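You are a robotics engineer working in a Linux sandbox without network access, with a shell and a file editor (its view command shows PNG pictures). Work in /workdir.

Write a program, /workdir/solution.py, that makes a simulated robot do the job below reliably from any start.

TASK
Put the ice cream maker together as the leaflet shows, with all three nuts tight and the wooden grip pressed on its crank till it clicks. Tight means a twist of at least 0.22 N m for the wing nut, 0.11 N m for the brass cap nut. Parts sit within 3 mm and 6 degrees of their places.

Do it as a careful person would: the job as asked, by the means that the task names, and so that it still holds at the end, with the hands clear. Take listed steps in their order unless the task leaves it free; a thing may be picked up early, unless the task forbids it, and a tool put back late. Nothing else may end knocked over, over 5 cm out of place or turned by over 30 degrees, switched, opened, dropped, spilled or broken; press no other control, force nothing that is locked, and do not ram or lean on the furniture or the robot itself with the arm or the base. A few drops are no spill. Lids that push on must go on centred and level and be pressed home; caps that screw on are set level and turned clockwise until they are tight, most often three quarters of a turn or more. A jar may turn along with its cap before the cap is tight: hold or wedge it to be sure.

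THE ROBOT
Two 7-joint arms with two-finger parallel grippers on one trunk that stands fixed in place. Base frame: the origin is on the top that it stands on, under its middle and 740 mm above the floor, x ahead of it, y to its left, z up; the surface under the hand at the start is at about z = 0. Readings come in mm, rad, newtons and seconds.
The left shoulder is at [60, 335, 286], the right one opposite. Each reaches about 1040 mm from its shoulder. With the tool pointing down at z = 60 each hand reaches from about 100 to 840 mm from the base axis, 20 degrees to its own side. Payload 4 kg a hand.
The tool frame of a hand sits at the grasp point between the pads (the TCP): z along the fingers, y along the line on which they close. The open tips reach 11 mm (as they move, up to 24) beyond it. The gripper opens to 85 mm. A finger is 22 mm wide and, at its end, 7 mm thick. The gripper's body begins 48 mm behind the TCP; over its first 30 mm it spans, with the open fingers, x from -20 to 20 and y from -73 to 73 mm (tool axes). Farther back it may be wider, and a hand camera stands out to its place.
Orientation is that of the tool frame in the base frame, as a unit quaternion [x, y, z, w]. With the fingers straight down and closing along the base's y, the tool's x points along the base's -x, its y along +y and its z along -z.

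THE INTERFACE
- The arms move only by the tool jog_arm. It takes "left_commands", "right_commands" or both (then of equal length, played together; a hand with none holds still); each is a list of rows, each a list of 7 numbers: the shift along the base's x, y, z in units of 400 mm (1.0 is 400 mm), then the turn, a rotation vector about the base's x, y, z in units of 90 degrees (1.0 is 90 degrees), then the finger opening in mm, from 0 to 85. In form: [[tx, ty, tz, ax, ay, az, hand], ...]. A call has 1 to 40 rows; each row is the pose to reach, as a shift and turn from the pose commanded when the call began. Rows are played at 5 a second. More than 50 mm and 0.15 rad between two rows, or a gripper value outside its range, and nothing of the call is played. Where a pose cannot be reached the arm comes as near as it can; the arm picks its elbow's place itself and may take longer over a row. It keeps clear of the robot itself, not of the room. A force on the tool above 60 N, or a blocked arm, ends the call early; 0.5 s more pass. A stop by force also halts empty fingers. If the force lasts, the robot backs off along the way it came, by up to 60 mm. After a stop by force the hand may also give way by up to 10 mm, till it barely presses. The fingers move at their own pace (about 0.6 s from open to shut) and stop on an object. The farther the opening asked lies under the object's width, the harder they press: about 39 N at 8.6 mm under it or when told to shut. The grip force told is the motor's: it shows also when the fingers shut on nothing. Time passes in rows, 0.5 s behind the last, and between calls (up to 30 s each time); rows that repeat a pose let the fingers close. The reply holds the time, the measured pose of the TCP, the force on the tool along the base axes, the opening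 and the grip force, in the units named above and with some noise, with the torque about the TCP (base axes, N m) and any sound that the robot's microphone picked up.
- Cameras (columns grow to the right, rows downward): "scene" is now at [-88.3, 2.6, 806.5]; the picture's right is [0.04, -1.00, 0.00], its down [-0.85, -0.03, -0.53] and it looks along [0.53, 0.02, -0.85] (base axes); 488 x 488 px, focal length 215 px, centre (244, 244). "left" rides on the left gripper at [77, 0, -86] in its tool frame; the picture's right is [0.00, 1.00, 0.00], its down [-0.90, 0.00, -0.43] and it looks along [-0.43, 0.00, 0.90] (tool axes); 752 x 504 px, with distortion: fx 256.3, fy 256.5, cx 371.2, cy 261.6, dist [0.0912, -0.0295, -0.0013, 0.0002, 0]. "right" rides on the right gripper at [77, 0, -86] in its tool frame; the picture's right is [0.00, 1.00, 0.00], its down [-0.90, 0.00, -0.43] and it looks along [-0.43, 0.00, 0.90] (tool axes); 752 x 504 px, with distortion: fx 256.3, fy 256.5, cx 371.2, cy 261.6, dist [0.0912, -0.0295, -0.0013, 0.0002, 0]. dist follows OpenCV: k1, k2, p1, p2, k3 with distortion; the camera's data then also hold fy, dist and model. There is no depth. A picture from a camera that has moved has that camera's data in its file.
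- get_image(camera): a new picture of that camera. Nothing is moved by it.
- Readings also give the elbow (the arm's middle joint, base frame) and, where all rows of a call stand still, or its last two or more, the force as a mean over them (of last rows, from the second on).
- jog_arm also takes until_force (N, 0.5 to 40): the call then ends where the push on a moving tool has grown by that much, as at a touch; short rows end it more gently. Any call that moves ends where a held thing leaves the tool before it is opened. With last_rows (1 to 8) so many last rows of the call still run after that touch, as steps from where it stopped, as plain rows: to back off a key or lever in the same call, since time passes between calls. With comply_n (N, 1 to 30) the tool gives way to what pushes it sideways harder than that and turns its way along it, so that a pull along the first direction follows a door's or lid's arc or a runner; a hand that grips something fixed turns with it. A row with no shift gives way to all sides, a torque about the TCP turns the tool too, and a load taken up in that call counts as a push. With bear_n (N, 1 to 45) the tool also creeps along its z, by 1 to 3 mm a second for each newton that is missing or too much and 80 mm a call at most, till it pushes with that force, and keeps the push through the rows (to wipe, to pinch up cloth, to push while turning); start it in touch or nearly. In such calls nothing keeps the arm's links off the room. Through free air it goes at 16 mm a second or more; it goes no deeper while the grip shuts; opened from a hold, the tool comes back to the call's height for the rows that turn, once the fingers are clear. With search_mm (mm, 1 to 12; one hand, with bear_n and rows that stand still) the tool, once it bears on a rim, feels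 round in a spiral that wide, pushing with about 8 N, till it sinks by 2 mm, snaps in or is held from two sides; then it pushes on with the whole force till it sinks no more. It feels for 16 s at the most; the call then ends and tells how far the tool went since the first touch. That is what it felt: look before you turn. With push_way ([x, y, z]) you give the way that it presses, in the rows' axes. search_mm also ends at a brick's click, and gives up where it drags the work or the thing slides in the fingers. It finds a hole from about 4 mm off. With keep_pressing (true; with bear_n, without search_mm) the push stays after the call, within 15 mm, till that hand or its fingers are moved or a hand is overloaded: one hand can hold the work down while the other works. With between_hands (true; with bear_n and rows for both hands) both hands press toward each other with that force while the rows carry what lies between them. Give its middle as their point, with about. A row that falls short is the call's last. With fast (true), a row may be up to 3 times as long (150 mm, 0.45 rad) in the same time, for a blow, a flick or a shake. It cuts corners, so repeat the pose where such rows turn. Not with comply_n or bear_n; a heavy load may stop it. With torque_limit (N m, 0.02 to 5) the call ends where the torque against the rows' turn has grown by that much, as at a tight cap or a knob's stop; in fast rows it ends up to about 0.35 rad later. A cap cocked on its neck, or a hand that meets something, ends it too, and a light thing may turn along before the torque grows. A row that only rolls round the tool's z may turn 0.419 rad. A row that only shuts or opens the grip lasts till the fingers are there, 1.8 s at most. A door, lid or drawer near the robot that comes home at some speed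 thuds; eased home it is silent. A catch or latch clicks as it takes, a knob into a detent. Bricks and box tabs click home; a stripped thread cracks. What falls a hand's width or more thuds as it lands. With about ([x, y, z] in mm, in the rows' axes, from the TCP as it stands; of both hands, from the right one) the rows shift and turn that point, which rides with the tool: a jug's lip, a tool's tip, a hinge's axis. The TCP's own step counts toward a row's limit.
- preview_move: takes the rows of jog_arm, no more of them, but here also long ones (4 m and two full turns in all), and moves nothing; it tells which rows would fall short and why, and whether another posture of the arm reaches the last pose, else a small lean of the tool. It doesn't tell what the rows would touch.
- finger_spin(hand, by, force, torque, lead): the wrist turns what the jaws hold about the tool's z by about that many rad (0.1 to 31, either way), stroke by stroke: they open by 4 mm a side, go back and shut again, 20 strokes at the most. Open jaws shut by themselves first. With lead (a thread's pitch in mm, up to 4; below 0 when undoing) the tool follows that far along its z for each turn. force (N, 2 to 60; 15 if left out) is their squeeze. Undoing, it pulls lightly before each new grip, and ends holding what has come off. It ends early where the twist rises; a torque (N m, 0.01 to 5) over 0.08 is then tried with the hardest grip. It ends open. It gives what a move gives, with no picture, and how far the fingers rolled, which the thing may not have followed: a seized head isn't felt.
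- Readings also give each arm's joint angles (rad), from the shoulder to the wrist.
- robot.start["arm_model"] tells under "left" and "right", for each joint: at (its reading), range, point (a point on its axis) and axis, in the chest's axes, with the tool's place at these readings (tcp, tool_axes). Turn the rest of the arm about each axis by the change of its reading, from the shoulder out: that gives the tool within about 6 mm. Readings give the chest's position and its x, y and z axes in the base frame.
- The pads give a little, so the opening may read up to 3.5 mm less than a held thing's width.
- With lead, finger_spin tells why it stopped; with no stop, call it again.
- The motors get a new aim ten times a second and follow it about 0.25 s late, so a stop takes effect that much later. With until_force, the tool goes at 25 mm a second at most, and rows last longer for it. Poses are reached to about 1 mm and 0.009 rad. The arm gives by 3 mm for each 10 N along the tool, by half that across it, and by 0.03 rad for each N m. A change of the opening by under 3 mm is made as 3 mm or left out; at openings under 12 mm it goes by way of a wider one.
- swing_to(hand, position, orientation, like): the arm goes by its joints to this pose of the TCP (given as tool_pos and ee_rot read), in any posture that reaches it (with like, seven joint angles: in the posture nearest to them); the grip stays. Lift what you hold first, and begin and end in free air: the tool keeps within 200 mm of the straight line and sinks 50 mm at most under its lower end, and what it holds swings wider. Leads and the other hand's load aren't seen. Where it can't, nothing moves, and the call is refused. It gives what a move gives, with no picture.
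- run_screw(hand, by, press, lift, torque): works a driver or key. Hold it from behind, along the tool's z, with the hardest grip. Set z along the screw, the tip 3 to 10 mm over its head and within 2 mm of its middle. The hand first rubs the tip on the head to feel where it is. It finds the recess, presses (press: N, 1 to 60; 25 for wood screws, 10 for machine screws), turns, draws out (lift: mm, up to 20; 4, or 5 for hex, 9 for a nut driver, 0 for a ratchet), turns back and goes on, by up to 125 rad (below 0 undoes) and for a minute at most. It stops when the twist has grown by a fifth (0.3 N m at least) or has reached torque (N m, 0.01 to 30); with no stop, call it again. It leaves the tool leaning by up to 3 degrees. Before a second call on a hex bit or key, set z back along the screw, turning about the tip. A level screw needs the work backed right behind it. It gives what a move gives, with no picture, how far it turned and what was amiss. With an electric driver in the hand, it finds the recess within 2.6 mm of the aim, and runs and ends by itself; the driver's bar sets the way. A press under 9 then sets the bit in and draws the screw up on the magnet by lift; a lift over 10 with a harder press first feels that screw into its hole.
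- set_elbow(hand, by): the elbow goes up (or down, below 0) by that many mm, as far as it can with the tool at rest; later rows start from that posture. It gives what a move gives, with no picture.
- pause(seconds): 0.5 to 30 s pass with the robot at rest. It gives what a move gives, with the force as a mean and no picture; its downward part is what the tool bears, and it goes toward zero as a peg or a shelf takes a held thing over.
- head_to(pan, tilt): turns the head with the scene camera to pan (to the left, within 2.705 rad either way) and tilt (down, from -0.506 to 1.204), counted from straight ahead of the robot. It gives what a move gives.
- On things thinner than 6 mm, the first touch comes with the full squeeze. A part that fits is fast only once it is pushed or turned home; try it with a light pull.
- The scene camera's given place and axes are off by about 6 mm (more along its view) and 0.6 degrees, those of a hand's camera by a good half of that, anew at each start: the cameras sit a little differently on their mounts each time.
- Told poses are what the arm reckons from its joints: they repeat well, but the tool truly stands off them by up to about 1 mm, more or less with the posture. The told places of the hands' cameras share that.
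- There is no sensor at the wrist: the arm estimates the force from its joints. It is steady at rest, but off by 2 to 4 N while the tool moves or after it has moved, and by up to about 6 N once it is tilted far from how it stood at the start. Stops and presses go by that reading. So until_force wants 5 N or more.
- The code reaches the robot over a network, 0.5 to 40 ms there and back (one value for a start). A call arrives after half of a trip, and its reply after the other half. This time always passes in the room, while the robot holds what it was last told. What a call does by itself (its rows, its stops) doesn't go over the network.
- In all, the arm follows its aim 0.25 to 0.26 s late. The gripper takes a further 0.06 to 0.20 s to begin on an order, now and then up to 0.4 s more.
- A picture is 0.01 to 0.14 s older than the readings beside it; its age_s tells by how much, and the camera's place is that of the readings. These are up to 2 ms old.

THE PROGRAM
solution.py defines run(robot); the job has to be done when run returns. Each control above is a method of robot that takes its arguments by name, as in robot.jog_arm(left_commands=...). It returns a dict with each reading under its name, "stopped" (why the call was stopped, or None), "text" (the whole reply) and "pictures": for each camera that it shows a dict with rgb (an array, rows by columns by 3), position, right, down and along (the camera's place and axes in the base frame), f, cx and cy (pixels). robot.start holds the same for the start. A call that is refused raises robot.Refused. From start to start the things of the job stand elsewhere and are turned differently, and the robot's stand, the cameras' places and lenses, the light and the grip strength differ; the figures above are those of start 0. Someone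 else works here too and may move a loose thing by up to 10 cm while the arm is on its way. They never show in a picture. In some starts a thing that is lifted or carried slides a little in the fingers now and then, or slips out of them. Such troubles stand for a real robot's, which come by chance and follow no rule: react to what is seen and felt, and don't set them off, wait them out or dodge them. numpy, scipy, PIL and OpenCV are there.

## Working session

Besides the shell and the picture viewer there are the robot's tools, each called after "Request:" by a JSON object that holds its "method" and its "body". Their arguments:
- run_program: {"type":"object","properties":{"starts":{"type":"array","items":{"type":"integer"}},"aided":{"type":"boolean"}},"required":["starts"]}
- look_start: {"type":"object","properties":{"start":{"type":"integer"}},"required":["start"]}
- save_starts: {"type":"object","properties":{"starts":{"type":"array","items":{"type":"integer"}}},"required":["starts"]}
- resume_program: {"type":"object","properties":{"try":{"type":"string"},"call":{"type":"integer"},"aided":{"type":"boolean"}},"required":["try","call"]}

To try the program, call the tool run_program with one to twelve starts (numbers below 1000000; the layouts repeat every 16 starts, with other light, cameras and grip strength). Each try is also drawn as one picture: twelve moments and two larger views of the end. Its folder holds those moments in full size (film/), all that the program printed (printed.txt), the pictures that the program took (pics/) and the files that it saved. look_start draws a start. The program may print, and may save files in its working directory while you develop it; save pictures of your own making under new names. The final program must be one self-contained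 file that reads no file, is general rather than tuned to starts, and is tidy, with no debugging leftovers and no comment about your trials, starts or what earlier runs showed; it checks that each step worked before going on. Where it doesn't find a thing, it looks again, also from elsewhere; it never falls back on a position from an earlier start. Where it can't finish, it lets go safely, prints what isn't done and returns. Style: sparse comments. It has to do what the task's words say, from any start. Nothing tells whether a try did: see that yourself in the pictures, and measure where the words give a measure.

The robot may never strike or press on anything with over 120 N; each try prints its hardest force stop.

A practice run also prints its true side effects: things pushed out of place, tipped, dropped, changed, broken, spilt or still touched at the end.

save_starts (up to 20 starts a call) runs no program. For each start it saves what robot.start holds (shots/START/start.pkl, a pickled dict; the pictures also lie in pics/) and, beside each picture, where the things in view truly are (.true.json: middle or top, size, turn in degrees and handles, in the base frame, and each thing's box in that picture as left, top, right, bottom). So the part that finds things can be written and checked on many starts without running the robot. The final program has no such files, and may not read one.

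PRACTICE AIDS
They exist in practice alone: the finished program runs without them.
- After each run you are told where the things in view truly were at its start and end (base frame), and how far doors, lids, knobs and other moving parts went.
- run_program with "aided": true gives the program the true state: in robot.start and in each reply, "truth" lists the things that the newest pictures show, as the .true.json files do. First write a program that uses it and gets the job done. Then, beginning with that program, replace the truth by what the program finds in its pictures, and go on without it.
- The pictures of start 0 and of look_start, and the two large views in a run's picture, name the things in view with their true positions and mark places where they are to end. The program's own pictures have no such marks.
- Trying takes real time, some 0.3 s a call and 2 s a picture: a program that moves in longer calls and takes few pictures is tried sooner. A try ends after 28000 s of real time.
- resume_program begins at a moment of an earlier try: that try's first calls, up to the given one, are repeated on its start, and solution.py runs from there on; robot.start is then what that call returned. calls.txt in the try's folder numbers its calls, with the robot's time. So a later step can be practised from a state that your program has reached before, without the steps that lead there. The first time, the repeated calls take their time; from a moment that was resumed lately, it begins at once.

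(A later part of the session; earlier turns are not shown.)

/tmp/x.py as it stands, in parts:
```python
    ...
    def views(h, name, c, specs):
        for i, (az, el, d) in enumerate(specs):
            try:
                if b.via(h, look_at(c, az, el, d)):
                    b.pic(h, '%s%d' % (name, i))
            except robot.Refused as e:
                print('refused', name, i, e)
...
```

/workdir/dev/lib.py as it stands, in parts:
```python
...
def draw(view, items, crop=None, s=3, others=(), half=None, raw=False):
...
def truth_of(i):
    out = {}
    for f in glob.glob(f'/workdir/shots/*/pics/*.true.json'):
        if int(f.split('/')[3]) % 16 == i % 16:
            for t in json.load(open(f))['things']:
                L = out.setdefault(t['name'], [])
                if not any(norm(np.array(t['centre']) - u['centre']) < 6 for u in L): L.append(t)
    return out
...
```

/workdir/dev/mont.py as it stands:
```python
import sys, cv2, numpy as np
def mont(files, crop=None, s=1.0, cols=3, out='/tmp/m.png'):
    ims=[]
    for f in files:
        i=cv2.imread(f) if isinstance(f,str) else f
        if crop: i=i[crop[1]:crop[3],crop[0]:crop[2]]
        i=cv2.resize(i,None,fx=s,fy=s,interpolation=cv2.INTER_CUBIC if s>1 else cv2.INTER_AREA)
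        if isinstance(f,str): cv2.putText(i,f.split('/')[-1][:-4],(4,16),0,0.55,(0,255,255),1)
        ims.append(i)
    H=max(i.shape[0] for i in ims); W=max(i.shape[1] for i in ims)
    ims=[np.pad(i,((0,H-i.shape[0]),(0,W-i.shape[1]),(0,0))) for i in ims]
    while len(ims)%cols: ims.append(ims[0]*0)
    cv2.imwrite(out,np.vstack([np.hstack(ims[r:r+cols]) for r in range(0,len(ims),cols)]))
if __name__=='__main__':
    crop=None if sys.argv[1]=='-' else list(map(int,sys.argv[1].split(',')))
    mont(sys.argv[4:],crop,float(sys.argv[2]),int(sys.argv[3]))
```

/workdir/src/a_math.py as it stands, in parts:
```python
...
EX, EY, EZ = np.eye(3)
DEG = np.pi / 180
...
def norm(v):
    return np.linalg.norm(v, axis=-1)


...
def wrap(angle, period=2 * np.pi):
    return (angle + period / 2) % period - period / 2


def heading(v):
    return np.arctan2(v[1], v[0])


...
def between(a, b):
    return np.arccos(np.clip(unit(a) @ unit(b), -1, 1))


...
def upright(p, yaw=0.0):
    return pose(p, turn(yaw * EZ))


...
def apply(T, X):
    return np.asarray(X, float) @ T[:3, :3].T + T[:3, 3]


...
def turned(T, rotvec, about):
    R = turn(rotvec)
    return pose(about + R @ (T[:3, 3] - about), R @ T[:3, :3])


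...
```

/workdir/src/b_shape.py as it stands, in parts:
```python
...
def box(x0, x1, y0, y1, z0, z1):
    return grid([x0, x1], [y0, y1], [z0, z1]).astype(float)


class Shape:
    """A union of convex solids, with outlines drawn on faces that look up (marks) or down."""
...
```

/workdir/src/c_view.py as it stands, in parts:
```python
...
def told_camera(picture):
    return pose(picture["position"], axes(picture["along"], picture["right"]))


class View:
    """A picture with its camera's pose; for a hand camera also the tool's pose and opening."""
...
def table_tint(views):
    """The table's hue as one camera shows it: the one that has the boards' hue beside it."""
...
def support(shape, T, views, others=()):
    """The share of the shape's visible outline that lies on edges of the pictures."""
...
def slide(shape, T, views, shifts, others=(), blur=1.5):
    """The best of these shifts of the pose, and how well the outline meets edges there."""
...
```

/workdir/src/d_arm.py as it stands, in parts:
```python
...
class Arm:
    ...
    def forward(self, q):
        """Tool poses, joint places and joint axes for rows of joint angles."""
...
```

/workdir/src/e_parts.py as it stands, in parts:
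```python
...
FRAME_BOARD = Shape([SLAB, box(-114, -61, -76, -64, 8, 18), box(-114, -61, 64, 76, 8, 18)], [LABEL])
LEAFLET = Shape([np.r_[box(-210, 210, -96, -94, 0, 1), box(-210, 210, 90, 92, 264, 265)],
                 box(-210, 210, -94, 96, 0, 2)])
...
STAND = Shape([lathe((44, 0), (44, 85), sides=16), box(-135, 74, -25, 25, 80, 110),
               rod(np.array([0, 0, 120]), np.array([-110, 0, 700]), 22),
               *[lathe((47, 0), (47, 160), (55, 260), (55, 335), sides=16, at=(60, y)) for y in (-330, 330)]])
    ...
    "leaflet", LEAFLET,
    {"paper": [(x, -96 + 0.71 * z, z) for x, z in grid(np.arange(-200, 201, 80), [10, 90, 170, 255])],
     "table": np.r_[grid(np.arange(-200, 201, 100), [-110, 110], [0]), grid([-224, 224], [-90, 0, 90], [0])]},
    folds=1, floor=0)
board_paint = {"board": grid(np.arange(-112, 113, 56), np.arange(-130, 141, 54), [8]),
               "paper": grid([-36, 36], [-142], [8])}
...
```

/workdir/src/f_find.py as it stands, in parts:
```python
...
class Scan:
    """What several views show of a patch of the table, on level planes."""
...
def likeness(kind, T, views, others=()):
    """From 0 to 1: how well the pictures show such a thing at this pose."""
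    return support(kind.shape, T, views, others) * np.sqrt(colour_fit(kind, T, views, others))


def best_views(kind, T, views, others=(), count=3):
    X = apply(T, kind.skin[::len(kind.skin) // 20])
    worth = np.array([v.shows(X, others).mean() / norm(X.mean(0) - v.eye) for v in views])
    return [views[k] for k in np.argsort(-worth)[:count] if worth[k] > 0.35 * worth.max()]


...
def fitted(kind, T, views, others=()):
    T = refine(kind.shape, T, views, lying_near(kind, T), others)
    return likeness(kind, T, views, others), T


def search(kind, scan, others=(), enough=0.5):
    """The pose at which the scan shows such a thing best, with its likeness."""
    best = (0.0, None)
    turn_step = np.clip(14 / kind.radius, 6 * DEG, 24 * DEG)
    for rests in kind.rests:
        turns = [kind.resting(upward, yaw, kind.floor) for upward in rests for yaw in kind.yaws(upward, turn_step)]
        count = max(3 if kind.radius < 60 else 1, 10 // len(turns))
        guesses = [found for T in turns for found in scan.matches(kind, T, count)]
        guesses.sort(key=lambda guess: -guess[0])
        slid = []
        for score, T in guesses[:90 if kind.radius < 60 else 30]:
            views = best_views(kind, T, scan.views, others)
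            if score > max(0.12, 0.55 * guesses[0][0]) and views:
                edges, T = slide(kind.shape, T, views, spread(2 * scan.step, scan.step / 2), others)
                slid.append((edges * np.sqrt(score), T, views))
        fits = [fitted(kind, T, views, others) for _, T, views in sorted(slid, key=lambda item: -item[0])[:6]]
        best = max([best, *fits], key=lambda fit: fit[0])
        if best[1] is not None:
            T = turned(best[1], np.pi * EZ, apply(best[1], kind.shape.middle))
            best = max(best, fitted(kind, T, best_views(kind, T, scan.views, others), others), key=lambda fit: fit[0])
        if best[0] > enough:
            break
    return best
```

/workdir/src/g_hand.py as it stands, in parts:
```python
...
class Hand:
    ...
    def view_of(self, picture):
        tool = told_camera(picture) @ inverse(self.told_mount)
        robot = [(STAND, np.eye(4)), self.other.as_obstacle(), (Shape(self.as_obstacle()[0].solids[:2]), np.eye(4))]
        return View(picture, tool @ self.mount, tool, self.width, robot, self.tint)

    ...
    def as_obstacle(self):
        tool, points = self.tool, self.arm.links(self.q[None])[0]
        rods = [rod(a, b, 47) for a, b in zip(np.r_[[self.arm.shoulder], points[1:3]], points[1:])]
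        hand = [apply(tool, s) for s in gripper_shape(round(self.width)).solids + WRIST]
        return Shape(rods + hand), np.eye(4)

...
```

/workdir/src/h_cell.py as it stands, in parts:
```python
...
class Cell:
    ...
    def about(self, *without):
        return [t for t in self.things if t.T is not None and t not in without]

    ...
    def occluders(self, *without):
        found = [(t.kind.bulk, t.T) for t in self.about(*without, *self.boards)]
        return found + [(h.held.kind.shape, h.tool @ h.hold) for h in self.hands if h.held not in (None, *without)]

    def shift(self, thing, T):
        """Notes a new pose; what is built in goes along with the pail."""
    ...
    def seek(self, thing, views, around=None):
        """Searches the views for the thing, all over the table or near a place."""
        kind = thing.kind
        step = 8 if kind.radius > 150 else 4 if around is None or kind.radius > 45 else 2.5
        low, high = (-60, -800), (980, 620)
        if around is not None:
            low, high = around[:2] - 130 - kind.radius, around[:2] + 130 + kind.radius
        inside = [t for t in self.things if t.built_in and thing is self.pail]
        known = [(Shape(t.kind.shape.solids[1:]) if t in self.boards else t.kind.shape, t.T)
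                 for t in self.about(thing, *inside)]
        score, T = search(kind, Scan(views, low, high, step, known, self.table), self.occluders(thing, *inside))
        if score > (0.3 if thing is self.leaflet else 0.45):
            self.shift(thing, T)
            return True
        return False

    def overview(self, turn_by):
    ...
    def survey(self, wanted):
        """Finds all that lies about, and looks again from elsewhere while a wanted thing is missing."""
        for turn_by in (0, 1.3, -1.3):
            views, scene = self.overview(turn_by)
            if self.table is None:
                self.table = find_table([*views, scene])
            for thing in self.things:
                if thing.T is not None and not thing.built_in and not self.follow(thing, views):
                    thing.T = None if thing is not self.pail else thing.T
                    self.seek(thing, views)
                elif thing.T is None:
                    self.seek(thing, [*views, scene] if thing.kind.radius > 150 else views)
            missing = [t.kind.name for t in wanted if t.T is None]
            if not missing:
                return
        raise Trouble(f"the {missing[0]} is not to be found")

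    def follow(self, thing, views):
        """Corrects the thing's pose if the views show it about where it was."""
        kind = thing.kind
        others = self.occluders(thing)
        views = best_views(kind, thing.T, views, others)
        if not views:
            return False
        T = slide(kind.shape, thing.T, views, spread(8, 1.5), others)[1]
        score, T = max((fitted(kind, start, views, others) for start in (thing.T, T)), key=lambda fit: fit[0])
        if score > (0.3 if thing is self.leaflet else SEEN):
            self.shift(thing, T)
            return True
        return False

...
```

Request:
{"method": "run_program", "body": {"starts": [24,25,26,27,28,29,30,31], "aided": true}}

```text
start 24: the program ran to its end; ended at 186 s after 59 calls; force stops 0; side effects: none; picture: runs/015_start24/film.png
truly, at the start (base frame, mm): ice cream pail middle [382.0, -28.0, 104.0], turned 135.0 degrees; cream can middle [187.0, 102.0, 79.0], turned 83.0 degrees; dasher middle [481.0, 123.0, 31.0], turned 82.0 degrees; can lid middle [540.0, -182.0, 21.0], turned -113.0 degrees; cross frame middle [761.0, -163.0, 29.0], turned -120.0 degrees; crank arm middle [640.0, -93.0, 26.0], turned 135.0 degrees; wing nut middle [425.0, 129.0, 8.0], turned 155.0 degrees; wing nut middle [636.0, 117.0, 8.0], turned -45.0 degrees; brass cap nut middle [531.0, 149.0, 10.0], turned 3.0 degrees; crank grip middle [568.0, -16.0, 12.0], turned 151.0 degrees; ice cream parts board middle [661.0, -131.0, 9.0], turned 135.0 degrees; ice cream parts board middle [275.0, 245.0, 9.0], turned 134.0 degrees; ice cream maker leaflet middle [438.0, -416.0, 133.0], turned 144.0 degrees
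truly, at the end (base frame, mm): ice cream pail middle [382.0, -28.0, 104.0], turned 135.0 degrees; cream can middle [187.0, 102.0, 79.0], turned 83.0 degrees; dasher middle [481.0, 123.0, 31.0], turned 82.0 degrees; can lid middle [540.0, -182.0, 21.0], turned -113.0 degrees; cross frame middle [761.0, -163.0, 29.0], turned -120.0 degrees; crank arm middle [640.0, -93.0, 26.0], turned 135.0 degrees; wing nut middle [425.0, 129.0, 8.0], turned 155.0 degrees; wing nut middle [636.0, 117.0, 8.0], turned -45.0 degrees; brass cap nut middle [531.0, 149.0, 10.0], turned 3.0 degrees; crank grip middle [568.0, -16.0, 12.0], turned 151.0 degrees; ice cream parts board middle [661.0, -131.0, 9.0], turned 135.0 degrees; ice cream parts board middle [275.0, 245.0, 9.0], turned 134.0 degrees; ice cream maker leaflet middle [438.0, -416.0, 133.0], turned 144.0 degrees

start 25: the program ran to its end; ended at 175 s after 59 calls; force stops 0; side effects: none; picture: runs/015_start25/film.png
truly, at the start (base frame, mm): ice cream pail middle [382.0, -28.0, 104.0], turned 135.0 degrees; cream can middle [187.0, 113.0, 79.0], turned 126.0 degrees; dasher middle [158.0, 283.0, 36.0], turned 122.0 degrees; can lid middle [536.0, -192.0, 21.0], turned -132.0 degrees; cross frame middle [722.0, -192.0, 29.0], turned -135.0 degrees; crank arm middle [655.0, -82.0, 26.0], turned -159.0 degrees; wing nut middle [577.0, 111.0, 8.0], turned 28.0 degrees; wing nut middle [794.0, -211.0, 8.0], turned -102.0 degrees; brass cap nut middle [559.0, 56.0, 10.0], turned -126.0 degrees; crank grip middle [798.0, -49.0, 17.0], turned 30.0 degrees; ice cream maker leaflet middle [437.0, -412.0, 133.0], turned 140.0 degrees; ice cream parts board middle [279.0, 251.0, 9.0], turned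 135.0 degrees; ice cream parts board middle [661.0, -131.0, 9.0], turned 135.0 degrees
truly, at the end (base frame, mm): ice cream pail middle [382.0, -28.0, 104.0], turned 135.0 degrees; cream can middle [187.0, 113.0, 79.0], turned 126.0 degrees; dasher middle [158.0, 283.0, 36.0], turned 122.0 degrees; can lid middle [536.0, -192.0, 21.0], turned -132.0 degrees; cross frame middle [722.0, -192.0, 29.0], turned -135.0 degrees; crank arm middle [655.0, -82.0, 26.0], turned -159.0 degrees; wing nut middle [577.0, 111.0, 8.0], turned 28.0 degrees; wing nut middle [794.0, -211.0, 8.0], turned -102.0 degrees; brass cap nut middle [559.0, 56.0, 10.0], turned -126.0 degrees; crank grip middle [798.0, -49.0, 17.0], turned 30.0 degrees; ice cream parts board middle [661.0, -131.0, 9.0], turned 135.0 degrees; toaster cancel button middle [1001.0, -393.0, 38.0], slid to -0.0 (shut 0.0, open 2.0); toaster browning dial middle [956.0, -433.0, 38.0], turned to 100.0 degrees (shut 0.0, open 250.0)
truly, parts that move: toaster browning dial turns from 0 (shut) to 250 (open) degrees: 100 at the start, 100 to 100 on the way, 100 at the end; toaster cancel button slides from 0 (shut) to 2 (open) mm: -0 at the start, -0 to -0 on the way, -0 at the end

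start 26: the program ran to its end; ended at 187 s after 58 calls; force stops 0; side effects: none; picture: runs/015_start26/film.png
truly, at the start (base frame, mm): ice cream pail middle [311.0, -170.0, 104.0], turned 135.0 degrees; cream can middle [135.0, -48.0, 78.0], turned 133.0 degrees; dasher middle [330.0, 24.0, 32.0], turned 75.0 degrees; can lid middle [498.0, -294.0, 21.0], turned 135.0 degrees; cross frame middle [674.0, -339.0, 29.0], turned 44.0 degrees; crank arm middle [569.0, -234.0, 26.0], turned 135.0 degrees; wing nut middle [721.0, -374.0, 8.0], turned 110.0 degrees; wing nut middle [655.0, -130.0, 16.0], turned 25.0 degrees; brass cap nut middle [534.0, -43.0, 10.0], turned -162.0 degrees; crank grip middle [717.0, -167.0, 16.0], turned 45.0 degrees; ice cream maker leaflet middle [370.0, -550.0, 133.0], turned 139.0 degrees
truly, at the end (base frame, mm): ice cream pail middle [311.0, -170.0, 104.0], turned 135.0 degrees; cream can middle [135.0, -48.0, 78.0], turned 133.0 degrees; dasher middle [330.0, 24.0, 32.0], turned 75.0 degrees; can lid middle [498.0, -294.0, 21.0], turned 135.0 degrees; cross frame middle [674.0, -339.0, 29.0], turned 44.0 degrees; crank arm middle [569.0, -234.0, 26.0], turned 135.0 degrees; wing nut middle [655.0, -130.0, 16.0], turned 25.0 degrees; brass cap nut middle [534.0, -43.0, 10.0], turned -162.0 degrees; crank grip middle [717.0, -167.0, 16.0], turned 45.0 degrees; ice cream parts board middle [590.0, -272.0, 9.0], turned 135.0 degrees
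truly, parts that move: toaster browning dial turns from 0 (shut) to 250 (open) degrees: 100 at the start, 100 to 100 on the way, 100 at the end; toaster lever slides from 0 (shut) to 76 (open) mm: -0 at the start, -0 to -0 on the way, -0 at the end

start 27: the program ran to its end; ended at 206 s after 66 calls; force stops 0; side effects: none; picture: runs/015_start27/film.png
truly, at the start (base frame, mm): ice cream pail middle [315.0, -159.0, 104.0], turned 135.0 degrees; cream can middle [393.0, 62.0, 77.0], turned 68.0 degrees; dasher middle [210.0, 176.0, 40.0], turned -64.0 degrees; can lid middle [458.0, -335.0, 21.0], turned -60.0 degrees; cross frame middle [654.0, -376.0, 23.0], turned -121.0 degrees; crank arm middle [560.0, -258.0, 26.0], turned -20.0 degrees; wing nut middle [484.0, 28.0, 8.0], turned -150.0 degrees; wing nut middle [527.0, -147.0, 9.0], turned -95.0 degrees; brass cap nut middle [686.0, -137.0, 10.0], turned -29.0 degrees; crank grip middle [523.0, -55.0, 12.0], turned 47.0 degrees; ice cream maker leaflet middle [340.0, -540.0, 133.0], turned 133.0 degrees; ice cream parts board middle [590.0, -272.0, 9.0], turned 135.0 degrees; ice cream parts board middle [209.0, 110.0, 9.0], turned 135.0 degrees
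truly, at the end (base frame, mm): ice cream pail middle [315.0, -159.0, 104.0], turned 135.0 degrees; cream can middle [393.0, 62.0, 77.0], turned 68.0 degrees; dasher middle [210.0, 176.0, 40.0], turned -64.0 degrees; can lid middle [458.0, -335.0, 21.0], turned -60.0 degrees; cross frame middle [654.0, -376.0, 23.0], turned -121.0 degrees; crank arm middle [560.0, -258.0, 26.0], turned -20.0 degrees; wing nut middle [484.0, 28.0, 8.0], turned -150.0 degrees; wing nut middle [527.0, -147.0, 9.0], turned -95.0 degrees; brass cap nut middle [686.0, -137.0, 10.0], turned -29.0 degrees; crank grip middle [523.0, -55.0, 12.0], turned 47.0 degrees; ice cream parts board middle [590.0, -272.0, 9.0], turned 135.0 degrees; ice cream maker leaflet middle [340.0, -540.0, 133.0], turned 133.0 degrees; ice cream parts board middle [209.0, 110.0, 9.0], turned 135.0 degrees

start 28: the program ran to its end; ended at 169 s after 57 calls; force stops 0; side effects: none; picture: runs/015_start28/film.png
truly, at the start (base frame, mm): ice cream pail middle [364.0, -68.0, 104.0], turned -138.0 degrees; cream can middle [169.0, 82.0, 81.0], turned 141.0 degrees; dasher middle [381.0, 71.0, 32.0], turned -105.0 degrees; can lid middle [461.0, -243.0, 21.0], turned 138.0 degrees; cross frame middle [651.0, -262.0, 29.0], turned -135.0 degrees; crank arm middle [569.0, -163.0, 26.0], turned 135.0 degrees; wing nut middle [467.0, 109.0, 8.0], turned 171.0 degrees; wing nut middle [548.0, -287.0, 16.0], turned 4.0 degrees; brass cap nut middle [608.0, -82.0, 18.0], turned -180.0 degrees; crank grip middle [676.0, -382.0, 12.0], turned 117.0 degrees; ice cream parts board middle [590.0, -202.0, 9.0], turned 135.0 degrees; ice cream maker leaflet middle [388.0, -464.0, 133.0],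 turned 133.0 degrees; ice cream parts board middle [217.0, 185.0, 9.0], turned 138.0 degrees
truly, at the end (base frame, mm): ice cream pail middle [364.0, -68.0, 104.0], turned -138.0 degrees; cream can middle [169.0, 82.0, 81.0], turned 141.0 degrees; dasher middle [381.0, 71.0, 32.0], turned -105.0 degrees; can lid middle [461.0, -243.0, 21.0], turned 138.0 degrees; cross frame middle [651.0, -262.0, 29.0], turned -135.0 degrees; crank arm middle [569.0, -163.0, 26.0], turned 135.0 degrees; wing nut middle [467.0, 109.0, 8.0], turned 171.0 degrees; wing nut middle [548.0, -287.0, 16.0], turned 4.0 degrees; brass cap nut middle [608.0, -82.0, 18.0], turned -180.0 degrees; crank grip middle [676.0, -382.0, 12.0], turned 117.0 degrees; ice cream parts board middle [590.0, -202.0, 9.0], turned 135.0 degrees; ice cream maker leaflet middle [388.0, -464.0, 133.0], turned 133.0 degrees; toaster middle [1005.0, -581.0, 95.0], turned -135.0 degrees
truly, parts that move: toaster browning dial turns from 0 (shut) to 250 (open) degrees: 100 at the start, 100 to 100 on the way, 100 at the end

start 29: the program ran to its end; ended at 154 s after 53 calls; force stops 0; side effects: none; picture: runs/015_start29/film.png
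truly, at the start (base frame, mm): ice cream pail middle [382.0, -99.0, 104.0], turned 135.0 degrees; cream can middle [247.0, 57.0, 81.0], turned -149.0 degrees; dasher middle [241.0, 417.0, 32.0], turned -19.0 degrees; can lid middle [576.0, -215.0, 21.0], turned 132.0 degrees; cross frame middle [727.0, -262.0, 29.0], turned -138.0 degrees; crank arm middle [669.0, -142.0, 26.0], turned 51.0 degrees; wing nut middle [542.0, 95.0, 8.0], turned -128.0 degrees; wing nut middle [623.0, -61.0, 9.0], turned -127.0 degrees; brass cap nut middle [428.0, 62.0, 10.0], turned -120.0 degrees; crank grip middle [642.0, -3.0, 12.0], turned -80.0 degrees; ice cream parts board middle [279.0, 180.0, 9.0], turned 135.0 degrees; ice cream maker leaflet middle [401.0, -454.0, 133.0], turned 127.0 degrees
truly, at the end (base frame, mm): ice cream pail middle [382.0, -99.0, 104.0], turned 135.0 degrees; cream can middle [247.0, 57.0, 81.0], turned -149.0 degrees; dasher middle [241.0, 417.0, 32.0], turned -19.0 degrees; can lid middle [576.0, -215.0, 21.0], turned 132.0 degrees; cross frame middle [727.0, -262.0, 29.0], turned -138.0 degrees; crank arm middle [669.0, -142.0, 26.0], turned 51.0 degrees; wing nut middle [542.0, 95.0, 8.0], turned -128.0 degrees; wing nut middle [623.0, -61.0, 9.0], turned -127.0 degrees; brass cap nut middle [428.0, 62.0, 10.0], turned -120.0 degrees; crank grip middle [642.0, -3.0, 12.0], turned -80.0 degrees; ice cream parts board middle [669.0, -198.0, 9.0], turned 132.0 degrees; ice cream maker leaflet middle [401.0, -454.0, 133.0], turned 127.0 degrees; ice cream parts board middle [279.0, 180.0, 9.0], turned 135.0 degrees

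start 30: the program ran to its end; ended at 173 s after 55 calls; force stops 0; side effects: none; picture: runs/015_start30/film.png
truly, at the start (base frame, mm): ice cream pail middle [382.0, -28.0, 104.0], turned 135.0 degrees; cream can middle [214.0, 141.0, 81.0], turned -173.0 degrees; dasher middle [318.0, 262.0, 45.0], turned 20.0 degrees; can lid middle [569.0, -152.0, 21.0], turned 135.0 degrees; cross frame middle [722.0, -192.0, 29.0], turned -135.0 degrees; crank arm middle [665.0, -181.0, 26.0], turned -137.0 degrees; wing nut middle [480.0, 180.0, 8.0], turned -122.0 degrees; wing nut middle [751.0, -248.0, 8.0], turned 166.0 degrees; brass cap nut middle [681.0, -375.0, 10.0], turned 141.0 degrees; crank grip middle [528.0, 146.0, 12.0], turned -172.0 degrees; ice cream maker leaflet middle [467.0, -396.0, 133.0], turned 135.0 degrees; ice cream parts board middle [279.0, 251.0, 9.0], turned 135.0 degrees; ice cream parts board middle [661.0, -131.0, 9.0], turned 135.0 degrees
truly, at the end (base frame, mm): ice cream pail middle [382.0, -28.0, 104.0], turned 135.0 degrees; cream can middle [214.0, 141.0, 81.0], turned -173.0 degrees; dasher middle [318.0, 262.0, 45.0], turned 20.0 degrees; can lid middle [569.0, -152.0, 21.0], turned 135.0 degrees; cross frame middle [722.0, -192.0, 29.0], turned -135.0 degrees; crank arm middle [665.0, -181.0, 26.0], turned -137.0 degrees; wing nut middle [480.0, 180.0, 8.0], turned -122.0 degrees; crank grip middle [528.0, 146.0, 12.0], turned -172.0 degrees; ice cream parts board middle [279.0, 251.0, 9.0], turned 135.0 degrees; ice cream parts board middle [661.0, -131.0, 9.0], turned 135.0 degrees
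truly, parts that move: toaster lever slides from 0 (shut) to 76 (open) mm: -0 at the start, -0 to -0 on the way, -0 at the end; toaster browning dial turns from 0 (shut) to 250 (open) degrees: 100 at the start, 100 to 100 on the way, 100 at the end; toaster cancel button slides from 0 (shut) to 2 (open) mm: -0 at the start, -0 to -0 on the way, -0 at the end

start 31: the program ran to its end; ended at 165 s after 56 calls; force stops 0; side effects: none; picture: runs/015_start31/film.png
truly, at the start (base frame, mm): ice cream pail middle [382.0, -99.0, 104.0], turned 135.0 degrees; cream can middle [157.0, 2.0, 77.0], turned 65.0 degrees; dasher middle [435.0, 27.0, 32.0], turned 36.0 degrees; can lid middle [585.0, -245.0, 21.0], turned 137.0 degrees; cross frame middle [787.0, -259.0, 29.0], turned 34.0 degrees; crank arm middle [695.0, -158.0, 26.0], turned -154.0 degrees; wing nut middle [551.0, 67.0, 8.0], turned 145.0 degrees; wing nut middle [637.0, -314.0, 16.0], turned -141.0 degrees; brass cap nut middle [472.0, 67.0, 10.0], turned -126.0 degrees; crank grip middle [558.0, -17.0, 12.0], turned 142.0 degrees; ice cream maker leaflet middle [432.0, -479.0, 133.0], turned 140.0 degrees; ice cream parts board middle [676.0, -220.0, 9.0], turned 137.0 degrees; ice cream parts board middle [259.0, 158.0, 9.0], turned 137.0 degrees
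truly, at the end (base frame, mm): ice cream pail middle [382.0, -99.0, 104.0], turned 135.0 degrees; cream can middle [157.0, 2.0, 77.0], turned 65.0 degrees; dasher middle [435.0, 27.0, 32.0], turned 36.0 degrees; can lid middle [585.0, -245.0, 21.0], turned 137.0 degrees; cross frame middle [787.0, -259.0, 29.0], turned 34.0 degrees; crank arm middle [695.0, -158.0, 26.0], turned -154.0 degrees; wing nut middle [551.0, 67.0, 8.0], turned 145.0 degrees; brass cap nut middle [472.0, 67.0, 10.0], turned -126.0 degrees; crank grip middle [558.0, -17.0, 12.0], turned 142.0 degrees; ice cream parts board middle [676.0, -220.0, 9.0], turned 137.0 degrees; ice cream parts board middle [259.0, 158.0, 9.0], turned 137.0 degrees
truly, parts that move: toaster browning dial turns from 0 (shut) to 250 (open) degrees: 100 at the start, 100 to 100 on the way, 100 at the end; toaster cancel button slides from 0 (shut) to 2 (open) mm: -0 at the start, -0 to -0 on the way, -0 at the end
```

```bash
cd /workdir
cat > dev/offline.py <<'EOF'
exec(open('/workdir/dev/lib.py').read())
TRUE = {'pail': 'ice cream pail', 'can': 'cream can', 'dasher': 'dasher', 'lid': 'can lid', 'frame': 'cross frame', 'crank': 'crank arm', 'cap nut': 'brass cap nut', 'grip': 'crank grip', 'wing nut': 'wing nut', 'board': 'ice cream parts board', 'leaflet': 'ice cream maker leaflet'}
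class Fake:
    class Refused(Exception): pass
def rundir(i): return glob.glob(f'/workdir/runs/01[45]_start{16 + i % 16}')[0]
def offline(i, cls=None, tag='examined', run=None):
    state = pickle.load(open((run or rundir(i)) + f'/state_{tag}.pkl', 'rb'))
    r = Fake(); r.start = {**pickle.load(open(f'/workdir/shots/{16 + i % 16}/start.pkl', 'rb')), **state['start']}
    job = (cls or Cell)(r); job.table, job.calibrated = state['table'], True
    for t, x in zip(job.things, state['things']): t.T, t.built_in = x
    for h, x in zip(job.hands, state['hands']):
        h.told_mount, h.mount, h.tint = x[:3]; T = h.arm.forward(h.home[None])[0][0]
        job.reply.update({h.side + '_tool_pos': T[:3, 3], h.side + '_ee_rot': Rotation.from_matrix(T[:3, :3]).as_quat(), h.side + '_joint angles': h.home})
    return job
EOF
cat > /tmp/t.py <<'EOF'
exec(open('/workdir/dev/offline.py').read())
for i in range(16):
    c = offline(i); tr = truth_of(i); out = []
    for t in c.things:
        u = min(tr.get(TRUE[t.kind.name], []), key=lambda u: norm(t.middle - u['centre']), default=None)
        if u is None: out.append(t.kind.name + '?'); continue
        e = norm(t.middle - u['centre']); tilt = between(t.T[:3, 2], EZ) / DEG
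        if e > 4 or abs(tilt - u['tilt']) > 4 or t.kind.folds == 1 and abs(wrap(heading(t.T[:3, 0]) - u['yaw'] * DEG)) > .1: out.append('%s e%.0f tilt %.0f/%d yaw %.0f/%d' % (t.kind.name, e, tilt, u['tilt'], heading(t.T[:3, 0]) / DEG, u['yaw']))
    print(i, out)
EOF
python3 /tmp/t.py; grep -l TROUBLE runs/01[45]_*/log.txt; grep -h "survey ->" runs/01[45]_*/log.txt | awk '{print $1,$2,$NF}' | tr '\n' ';'
```

```text
0 ['can e6 tilt 1/0 yaw -39/58']
1 ['board e541 tilt 0/0 yaw 135/135', 'board e541 tilt 0/0 yaw 135/135']
2 ['leaflet e23 tilt 0/0 yaw 138/138']
3 ['leaflet e33 tilt 0/0 yaw 137/137', 'can e7 tilt 5/0 yaw -21/-91', 'board e0 tilt 0/0 yaw -45/135']
4 ['leaflet e2 tilt 0/0 yaw -45/135']
5 []
6 ['leaflet e129 tilt 0/0 yaw -132/134', 'lid e5 tilt 0/0 yaw -179/135', 'frame e7 tilt 1/0 yaw -135/-135', 'crank e4 tilt 1/0 yaw 135/135', 'cap nut e7 tilt 2/0 yaw 177/19']
7 ['can e5 tilt 4/0 yaw -164/-174']
8 []
9 []
10 ['leaflet e42 tilt 0/0 yaw 139/139', 'board e537 tilt 0/0 yaw 136/135', 'board e537 tilt 0/0 yaw 136/135']
11 ['leaflet e16 tilt 0/0 yaw 133/133', 'wing nut e6 tilt 92/90 yaw -152/-150']
12 ['can e6 tilt 0/0 yaw 3/141', 'board e4 tilt 0/0 yaw 140/138']
13 ['board e543 tilt 0/0 yaw 132/135', 'crank e6 tilt 1/0 yaw 51/51']
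14 []
15 []
29 79s (16.8s);29 82s (16.3s);29 77s (16.6s);29 81s (16.4s);29 83s (16.5s);29 78s (17.1s);29 78s (17.0s);29 82s (25.6s);29 79s (19.5s);29 77s (19.1s);31 93s (18.1s);29 77s (18.8s);29 79s (18.9s);29 80s (19.4s);29 79s (19.2s);29 77s (18.5s);
```

```bash
cd /workdir && for i in 17 26 29 19 22 18 27 20; do echo $i; grep -E "search (board|leaflet)" runs/01[45]_start$i/log.txt | cut -c1-100; done; ls runs/014_start22/pics | head -30
```

```text
17
 29   82s search leaflet -> (0.55, [ 398.3 -530.     0. ] z[ 0.001 -0.     1.   ] yaw 136.4)  
 29   82s search board -> (0.90, [243.2 145.1  -0.2] z[0.    0.001 1.   ] yaw 135.0)  
 29   82s search board -> (0.71, [242.7 144.7  -0.2] z[-0.     0.001  1.   ] yaw 135.0)  
26
 31   93s search leaflet -> (0.39, [ 400.8 -577.9    0. ] z[-0. -0.  1.] yaw 139.0)  
 31   93s search board -> (0.92, [216.4 113.7   0.3] z[-0.    -0.001  1.   ] yaw 135.5)  
 31   93s search board -> (0.73, [215.7 113.    0.3] z[-0.    -0.001  1.   ] yaw 135.5)  
29
 29   80s search leaflet -> (0.59, [ 401.3 -454.2    0. ] z[ 0.001 -0.002  1.   ] yaw 126.7)  
 29   80s search board -> (0.90, [278.9 179.9  -0.3] z[0.    0.001 1.   ] yaw 135.0)  
 29   80s search board -> (0.89, [ 669.2 -198.    -0. ] z[0.001 0.    1.   ] yaw 132.2)  
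19
 29   81s search leaflet -> (0.42, [ 368.3 -530.2    0.1] z[-0. -0.  1.] yaw 137.1)  
 29   81s search board -> (0.82, [ 555.  -237.3   -0.4] z[ 0.001 -0.     1.   ] yaw -45.2)  
 29   81s search board -> (0.91, [ 554.8 -237.7   -0.4] z[0.002 0.    1.   ] yaw 134.8)  
22
 29   78s search leaflet -> (0.35, [ 328.8 -359.2   -0. ] z[-0.  0.  1.] yaw -132.1)  
 29   78s search board -> (0.89, [292.1 256.5  -0.2] z[-0.     0.002  1.   ] yaw 133.2)  
 29   78s search board -> (0.88, [ 660.  -129.2    0.1] z[0.001 0.001 1.   ] yaw 135.0)  
18
 29   77s search leaflet -> (0.46, [ 431.8 -376.8   -0. ] z[-0.001 -0.     1.   ] yaw 137.9)  
 29   77s search board -> (0.90, [293.6 251.1  -0.1] z[0.001 0.001 1.   ] yaw 134.8)  
 29   77s search board -> (0.71, [293.5 251.1  -0.1] z[0.    0.001 1.   ] yaw 134.8)  
27
 29   77s search leaflet -> (0.47, [ 350.1 -552.5    0.1] z[-0.    -0.001  1.   ] yaw 132.8)  
 29   77s search board -> (0.90, [208.6 109.3  -0.1] z[-0.     0.001  1.   ] yaw 135.0)  
 29   77s search board -> (0.73, [208.5 109.1  -0.1] z[-0. -0.  1.] yaw 135.0)  
20
 29   83s search leaflet -> (0.53, [ 375.3 -481.6    0. ] z[0.001 0.005 1.   ] yaw -45.2)  
 29   83s search board -> (0.93, [209.3 178.2  -0.5] z[0.001 0.001 1.   ] yaw 135.1)  
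 29   83s search board -> (0.86, [ 593.  -205.1   -0. ] z[-0.  0.  1.] yaw 131.2)  
000_left.json
000_left.png
000_right.json
000_right.png
000_scene.json
000_scene.png
008_right.json
008_right.png
013_right.json
013_right.png
017_right.json
017_right.png
022_left.json
022_left.png
025_left.json
025_left.png
029_left.json
029_left.png
033_left.json
033_left.png
035_scene.json
035_scene.png
039_left.json
039_left.png
043_left.json
043_left.png
047_left.json
047_left.png
051_left.json
051_left.png
```

```bash
cd /workdir && cat >> dev/offline.py <<'EOF'
def run_views(c, run, upto=None):
    """views of the survey, from the run's pictures"""
    out = []; scene = None
    for f in sorted(glob.glob(run + '/pics/*.png')):
        side = f[:-4].split('_')[-1]
        if f.split('/')[-1].startswith('000'): continue
        p = json.load(open(f[:-3] + 'json')); p['rgb'] = cv2.imread(f)[..., ::-1].copy()
        if side == 'scene':
            scene = View(p, told_camera(p), robot=[(STAND, np.eye(4))] + [h.as_obstacle() for h in c.hands]); scene.tint = table_tint([scene]); break
        out.append(c.hands[side == 'right'].view_of(p))
    return out, scene
EOF
cat > /tmp/t.py <<'EOF'
exec(open('/workdir/dev/offline.py').read())
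ims = []
for i in (6, 10):
    c = offline(i); views, scene = run_views(c, rundir(i)); u = truth_of(i)[TRUE['leaflet']][0]
    T = upright([*u['centre'][:2], 0], u['yaw'] * DEG)
    print(i, likeness(leaflet_kind, T, best_views(leaflet_kind, T, [*views, scene], c.occluders(c.leaflet)), c.occluders(c.leaflet)), [round(likeness(leaflet_kind, T, [v], c.occluders(c.leaflet)), 2) for v in [*views, scene]])
    for v in [*views[:3], scene]: ims.append(draw(v, [(LEAFLET, T), (LEAFLET, c.leaflet.T)], s=1))
mont(ims, s=0.62, cols=4)
EOF
python3 /tmp/t.py
```

```text
6 0.5340170334419782 [np.float64(0.59), np.float64(0.73), np.float64(0.43), np.float64(0.65), np.float64(0.53), np.float64(0.6), np.float64(0.0), np.float64(0.45)]
10 0.6097123897657862 [np.float64(0.72), np.float64(0.09), np.float64(0.47), np.float64(0.0), np.float64(0.0), np.float64(0.45), np.float64(0.0), np.float64(0.57)]
```

View /tmp/m.png

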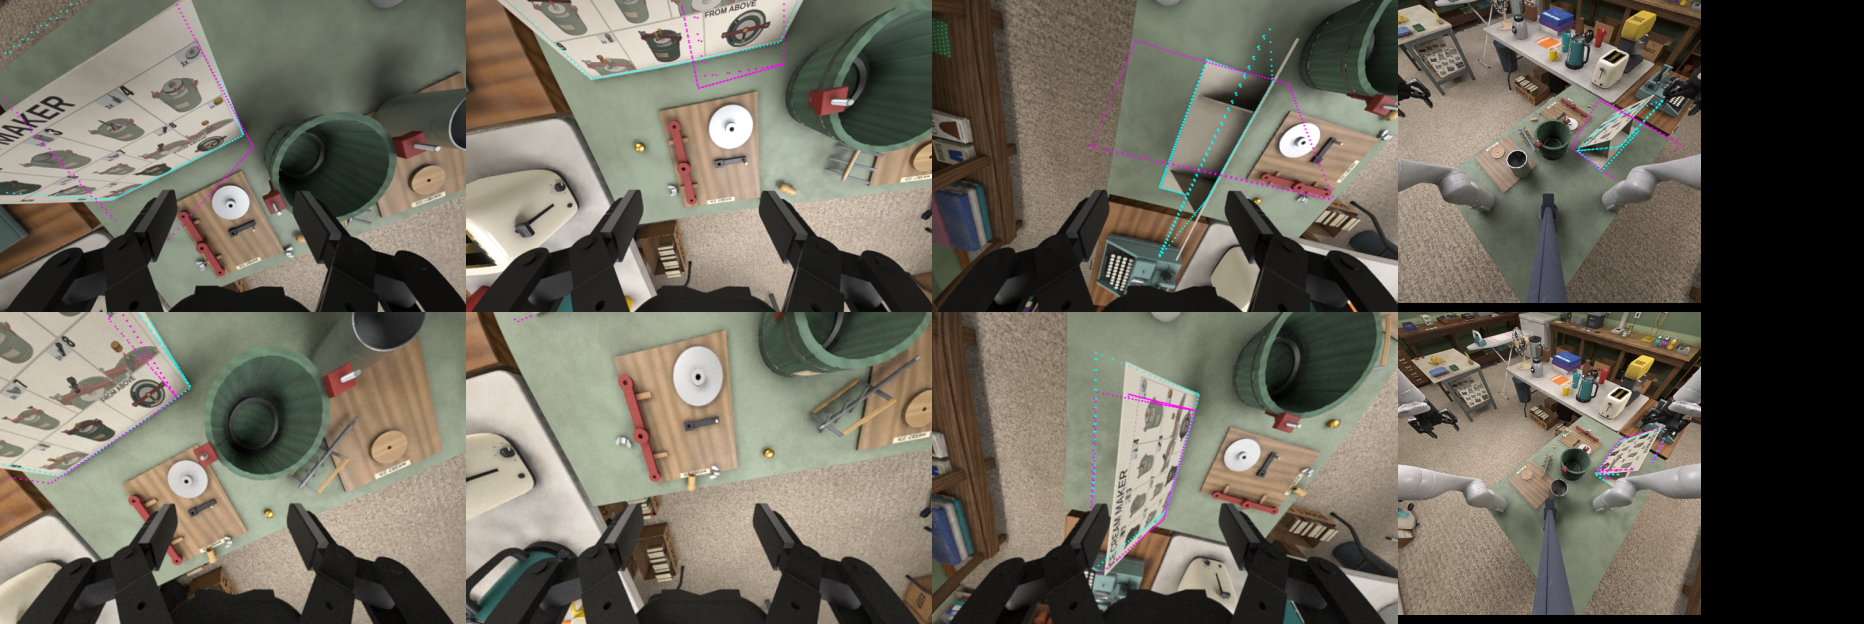

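```bash
cd /workdir && cat > /tmp/t.py <<'EOF'
exec(open('/workdir/dev/offline.py').read())
data = []
for i in (0, 2, 4, 6, 10, 11, 14):
    c = offline(i); views, scene = run_views(c, rundir(i)); u = truth_of(i)[TRUE['leaflet']][0]
    data.append((views, upright([*u['centre'][:2], 0], u['yaw'] * DEG)))
def sheet(y0, y1, h): return np.r_[box(-210, 210, y0, y0 + 1.5, 0, 1), box(-210, 210, y1, y1 + 1.5, h - 1, h)]
res = []
for y1 in range(-30, 100, 6):
    S = Shape([sheet(-96, y1, 265)]); res.append((y1, round(np.mean([support(S, T, v) for v, T in data]), 2)))
print(res)
ims=[]
for k in (0,3,4,5):
    v, T = data[k]; ims += [draw(w, [(LEAFLET, T)], s=1, raw=True) for w in (v[0], v[2])]
mont(ims, s=0.6, cols=4)
EOF
python3 /tmp/t.py
```

```text
[(-30, np.float64(0.63)), (-24, np.float64(0.61)), (-18, np.float64(0.64)), (-12, np.float64(0.62)), (-6, np.float64(0.63)), (0, np.float64(0.64)), (6, np.float64(0.65)), (12, np.float64(0.67)), (18, np.float64(0.68)), (24, np.float64(0.72)), (30, np.float64(0.71)), (36, np.float64(0.74)), (42, np.float64(0.74)), (48, np.float64(0.79)), (54, np.float64(0.91)), (60, np.float64(0.69)), (66, np.float64(0.64)), (72, np.float64(0.64)), (78, np.float64(0.66)), (84, np.float64(0.63)), (90, np.float64(0.63)), (96, np.float64(0.62))]
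```

```bash
cd /workdir && python3 - <<'EOF'
import re
p='src/e_parts.py'; s=open(p).read()
s=s.replace("box(-210, 210, 90, 92, 264, 265)]","box(-210, 210, 54, 56, 264, 265)]")
s=s.replace("-96 + 0.71 * z","-96 + 0.57 * z")
s=s.replace("""    folds=1, floor=0)
board_paint""","""    folds=1, floor=0, bulk=Shape([LEAFLET.points]))
board_paint""")
open(p,'w').write(s)
p='src/h_cell.py'; s=open(p).read()
s=s.replace("""        known = [(Shape(t.kind.shape.solids[1:]) if t in self.boards else t.kind.shape, t.T)
                 for t in self.about(thing, *inside)]
        score, T = search(kind, Scan(views, low, high, step, known, self.table), self.occluders(thing, *inside))
        if score > (0.3 if thing is self.leaflet else 0.45):
            self.shift(thing, T)
            return True
        return False
""","""        known = [(Shape(t.kind.shape.solids[1:]) if t in self.boards and thing not in self.boards else t.kind.shape, t.T)
                 for t in self.about(thing, *inside)]
        score, T = search(kind, Scan(views, low, high, step, known, self.table), self.occluders(thing, *inside))
        if score < (0.3 if thing is self.leaflet else 0.45):
            return 0.0
        self.shift(thing, T)
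        return score

    def seek_boards(self, views):
        \"\"\"The boards differ only in their rests: the better match of the two is taken first.\"\"\"
        found = []
        for board in self.boards:
            found.append((self.seek(board, views), board.T))
            board.T = None
        first = int(found[1][0] > found[0][0])
        self.boards[first].T = found[first][1]
        self.seek(self.boards[1 - first], views)
""")
s=s.replace("""                elif thing.T is None:
""","""                elif thing in self.boards and all(board.T is None for board in self.boards):
                    self.seek_boards([*views, scene])
                elif thing.T is None:
""")
open(p,'w').write(s)
EOF
cat > /tmp/t.py <<'EOF'
exec(open('/workdir/dev/offline.py').read())
for i in range(int(sys.argv[1]), 16, 2):
    c = offline(i); views, scene = run_views(c, rundir(i)); tr = truth_of(i)
    keep = [t.T for t in c.things]
    for t in c.things[1:]: t.T = None
    s = c.seek(c.leaflet, [*views, scene]); u = tr[TRUE['leaflet']][0]
    out = [i, 'leaf %.2f e%.0f dyaw %.0f' % (s, norm(c.leaflet.middle - u['centre']), wrap(heading(c.leaflet.T[:3, 0]) - u['yaw'] * DEG) / DEG)]
    for t, T in list(zip(c.things, keep))[2:5]: t.T = T
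    c.seek_boards([*views, scene])
    print(*out, [None if b.T is None else (b.T[:2, 3].round(), round(heading(b.T[:3, 0]) / DEG)) for b in c.boards], flush=True)
EOF
cat dev/both.sh; (python3 /tmp/t.py 0 & python3 /tmp/t.py 1; wait) | sort -n
```

```text
cd /workdir; export OMP_NUM_THREADS=1 OPENBLAS_NUM_THREADS=1; (python3 $1 16 17 18 19 20 21 22 23 > /tmp/a.txt 2>&1 & python3 $1 24 25 26 27 28 29 30 31 > /tmp/b.txt 2>&1; wait); cat /tmp/a.txt /tmp/b.txt
0 leaf 0.85 e2 dyaw -0 [(array([241., 205.]), 134), (array([ 606., -193.]), 135)]
1 leaf 0.86 e1 dyaw 1 [(array([243., 145.]), 135), (array([ 625., -237.]), 135)]
2 leaf 0.85 e1 dyaw -0 [(array([294., 251.]), 135), (array([ 661., -131.]), 135)]
3 leaf 0.79 e1 dyaw 0 [(array([172., 146.]), 135), (array([ 555., -238.]), 135)]
4 leaf 0.88 e2 dyaw 0 [(array([209., 178.]), 135), (array([ 593., -205.]), 131)]
5 leaf 0.64 e46 dyaw 1 [(array([291., 260.]), 136), (array([ 661., -130.]), 135)]
6 leaf 0.87 e2 dyaw 0 [(array([292., 256.]), 133), (array([ 660., -129.]), 135)]
7 leaf 0.80 e1 dyaw -1 [(array([244., 216.]), 135), (array([ 650., -164.]), 134)]
8 leaf 0.90 e1 dyaw -0 [(array([275., 246.]), 134), (array([ 660., -130.]), 135)]
9 leaf 0.85 e1 dyaw -1 [(array([280., 252.]), 135), (array([ 662., -132.]), 135)]
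10 leaf 0.64 e76 dyaw -0 [(array([216., 114.]), 136), (array([ 591., -272.]), 135)]
11 leaf 0.78 e11 dyaw -0 [(array([209., 109.]), 135), (array([ 590., -272.]), 135)]
12 leaf 0.88 e1 dyaw 1 [(array([218., 184.]), 138), (array([ 591., -202.]), 135)]
13 leaf 0.86 e0 dyaw -0 [(array([279., 180.]), 135), (array([ 669., -198.]), 132)]
14 leaf 0.75 e3 dyaw -1 [(array([279., 251.]), 135), (array([ 661., -131.]), 135)]
15 leaf 0.89 e0 dyaw -0 [(array([259., 158.]), 137), (array([ 677., -220.]), 137)]
```

```bash
cd /workdir && python3 - <<'EOF'
p='src/f_find.py'; s=open(p).read()
s=s.replace("""            T = turned(best[1], np.pi * EZ, apply(best[1], kind.shape.middle))
            best = max(best, fitted(kind, T, best_views(kind, T, scan.views, others), others), key=lambda fit: fit[0])
""","""            best = max(best, *rivals(kind, best[1], scan.views, others), key=lambda fit: fit[0])
""")
s=s.replace("""def search(kind""","""def rivals(kind, T, views, others):
    \"\"\"Fits that are easily mistaken for this one: turned about, and shifted lengthwise.\"\"\"
    views = best_views(kind, T, views, others)
    lengthwise = T[:3, np.ptp(kind.shape.points, axis=0).argmax()] * [1, 1, 0]
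    shifts = np.outer(np.linspace(-0.4, 0.4, 101) * kind.radius, lengthwise)
    starts = turned(T, np.pi * EZ, apply(T, kind.shape.middle)), slide(kind.shape, T, views, shifts, others)[1]
    return [fitted(kind, start, views, others) for start in starts]


def search(kind""")
open(p,'w').write(s)
EOF
export OMP_NUM_THREADS=1 OPENBLAS_NUM_THREADS=1; (python3 /tmp/t.py 0 & python3 /tmp/t.py 1; wait) | sort -n | cut -c1-26 | tr '\n' ';'
```

```text
0 leaf 0.85 e2 dyaw -0 [(a;1 leaf 0.86 e1 dyaw 1 [(ar;2 leaf 0.85 e1 dyaw -0 [(a;3 leaf 0.80 e1 dyaw 0 [(ar;4 leaf 0.88 e2 dyaw 0 [(ar;5 leaf 0.90 e1 dyaw 0 [(ar;6 leaf 0.87 e2 dyaw 0 [(ar;7 leaf 0.80 e1 dyaw -1 [(a;8 leaf 0.91 e1 dyaw -0 [(a;9 leaf 0.85 e1 dyaw -1 [(a;10 leaf 0.82 e1 dyaw 0 [(a;11 leaf 0.80 e1 dyaw 0 [(a;12 leaf 0.88 e1 dyaw 1 [(a;13 leaf 0.86 e0 dyaw -0 [(;14 leaf 0.86 e2 dyaw -0 [(;15 leaf 0.90 e0 dyaw -0 [(;
```

```bash
cd /workdir && cat > /tmp/t.py <<'EOF'
exec(open('/workdir/dev/offline.py').read())
for i in range(int(sys.argv[1]), 16, 2):
    c = offline(i); views, scene = run_views(c, rundir(i))
    keep = [t.T for t in c.things]
    for t in c.things[1:]: t.T = None
    s = c.seek(c.leaflet, [*views, scene])
    for t, T in list(zip(c.things, keep))[2:5]: t.T = T
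    c.seek_boards([*views, scene])
    for tag in ('survey', 'examined'):
        f = rundir(i) + f'/state_{tag}.pkl'; st = pickle.load(open(f, 'rb'))
        for k in (1, 5, 6): st['things'][k] = (c.things[k].T, False)
        pickle.dump(st, open(f, 'wb'))
EOF
export OMP_NUM_THREADS=1 OPENBLAS_NUM_THREADS=1; (python3 /tmp/t.py 0 & python3 /tmp/t.py 1; wait); sed -i 's/(0.3 if thing is self.leaflet else 0.45)/0.45/; s/(0.3 if thing is self.leaflet else SEEN)/SEEN/' src/h_cell.py; grep -n "0.45\|SEEN" src/h_cell.py
```

```text
7:UNSEEN = Shape([box(-200, 1100, -900, 900, 0, 270)])
8:SEEN = 0.5
41:        return found + [(UNSEEN, np.eye(4))] * (self.pail.T is None or self.leaflet.T is None)
68:        if score < 0.45:
132:        if score > SEEN:
184:                if likeness(kind, thing.T, newest, self.occluders(thing)) > SEEN - 0.1:
```

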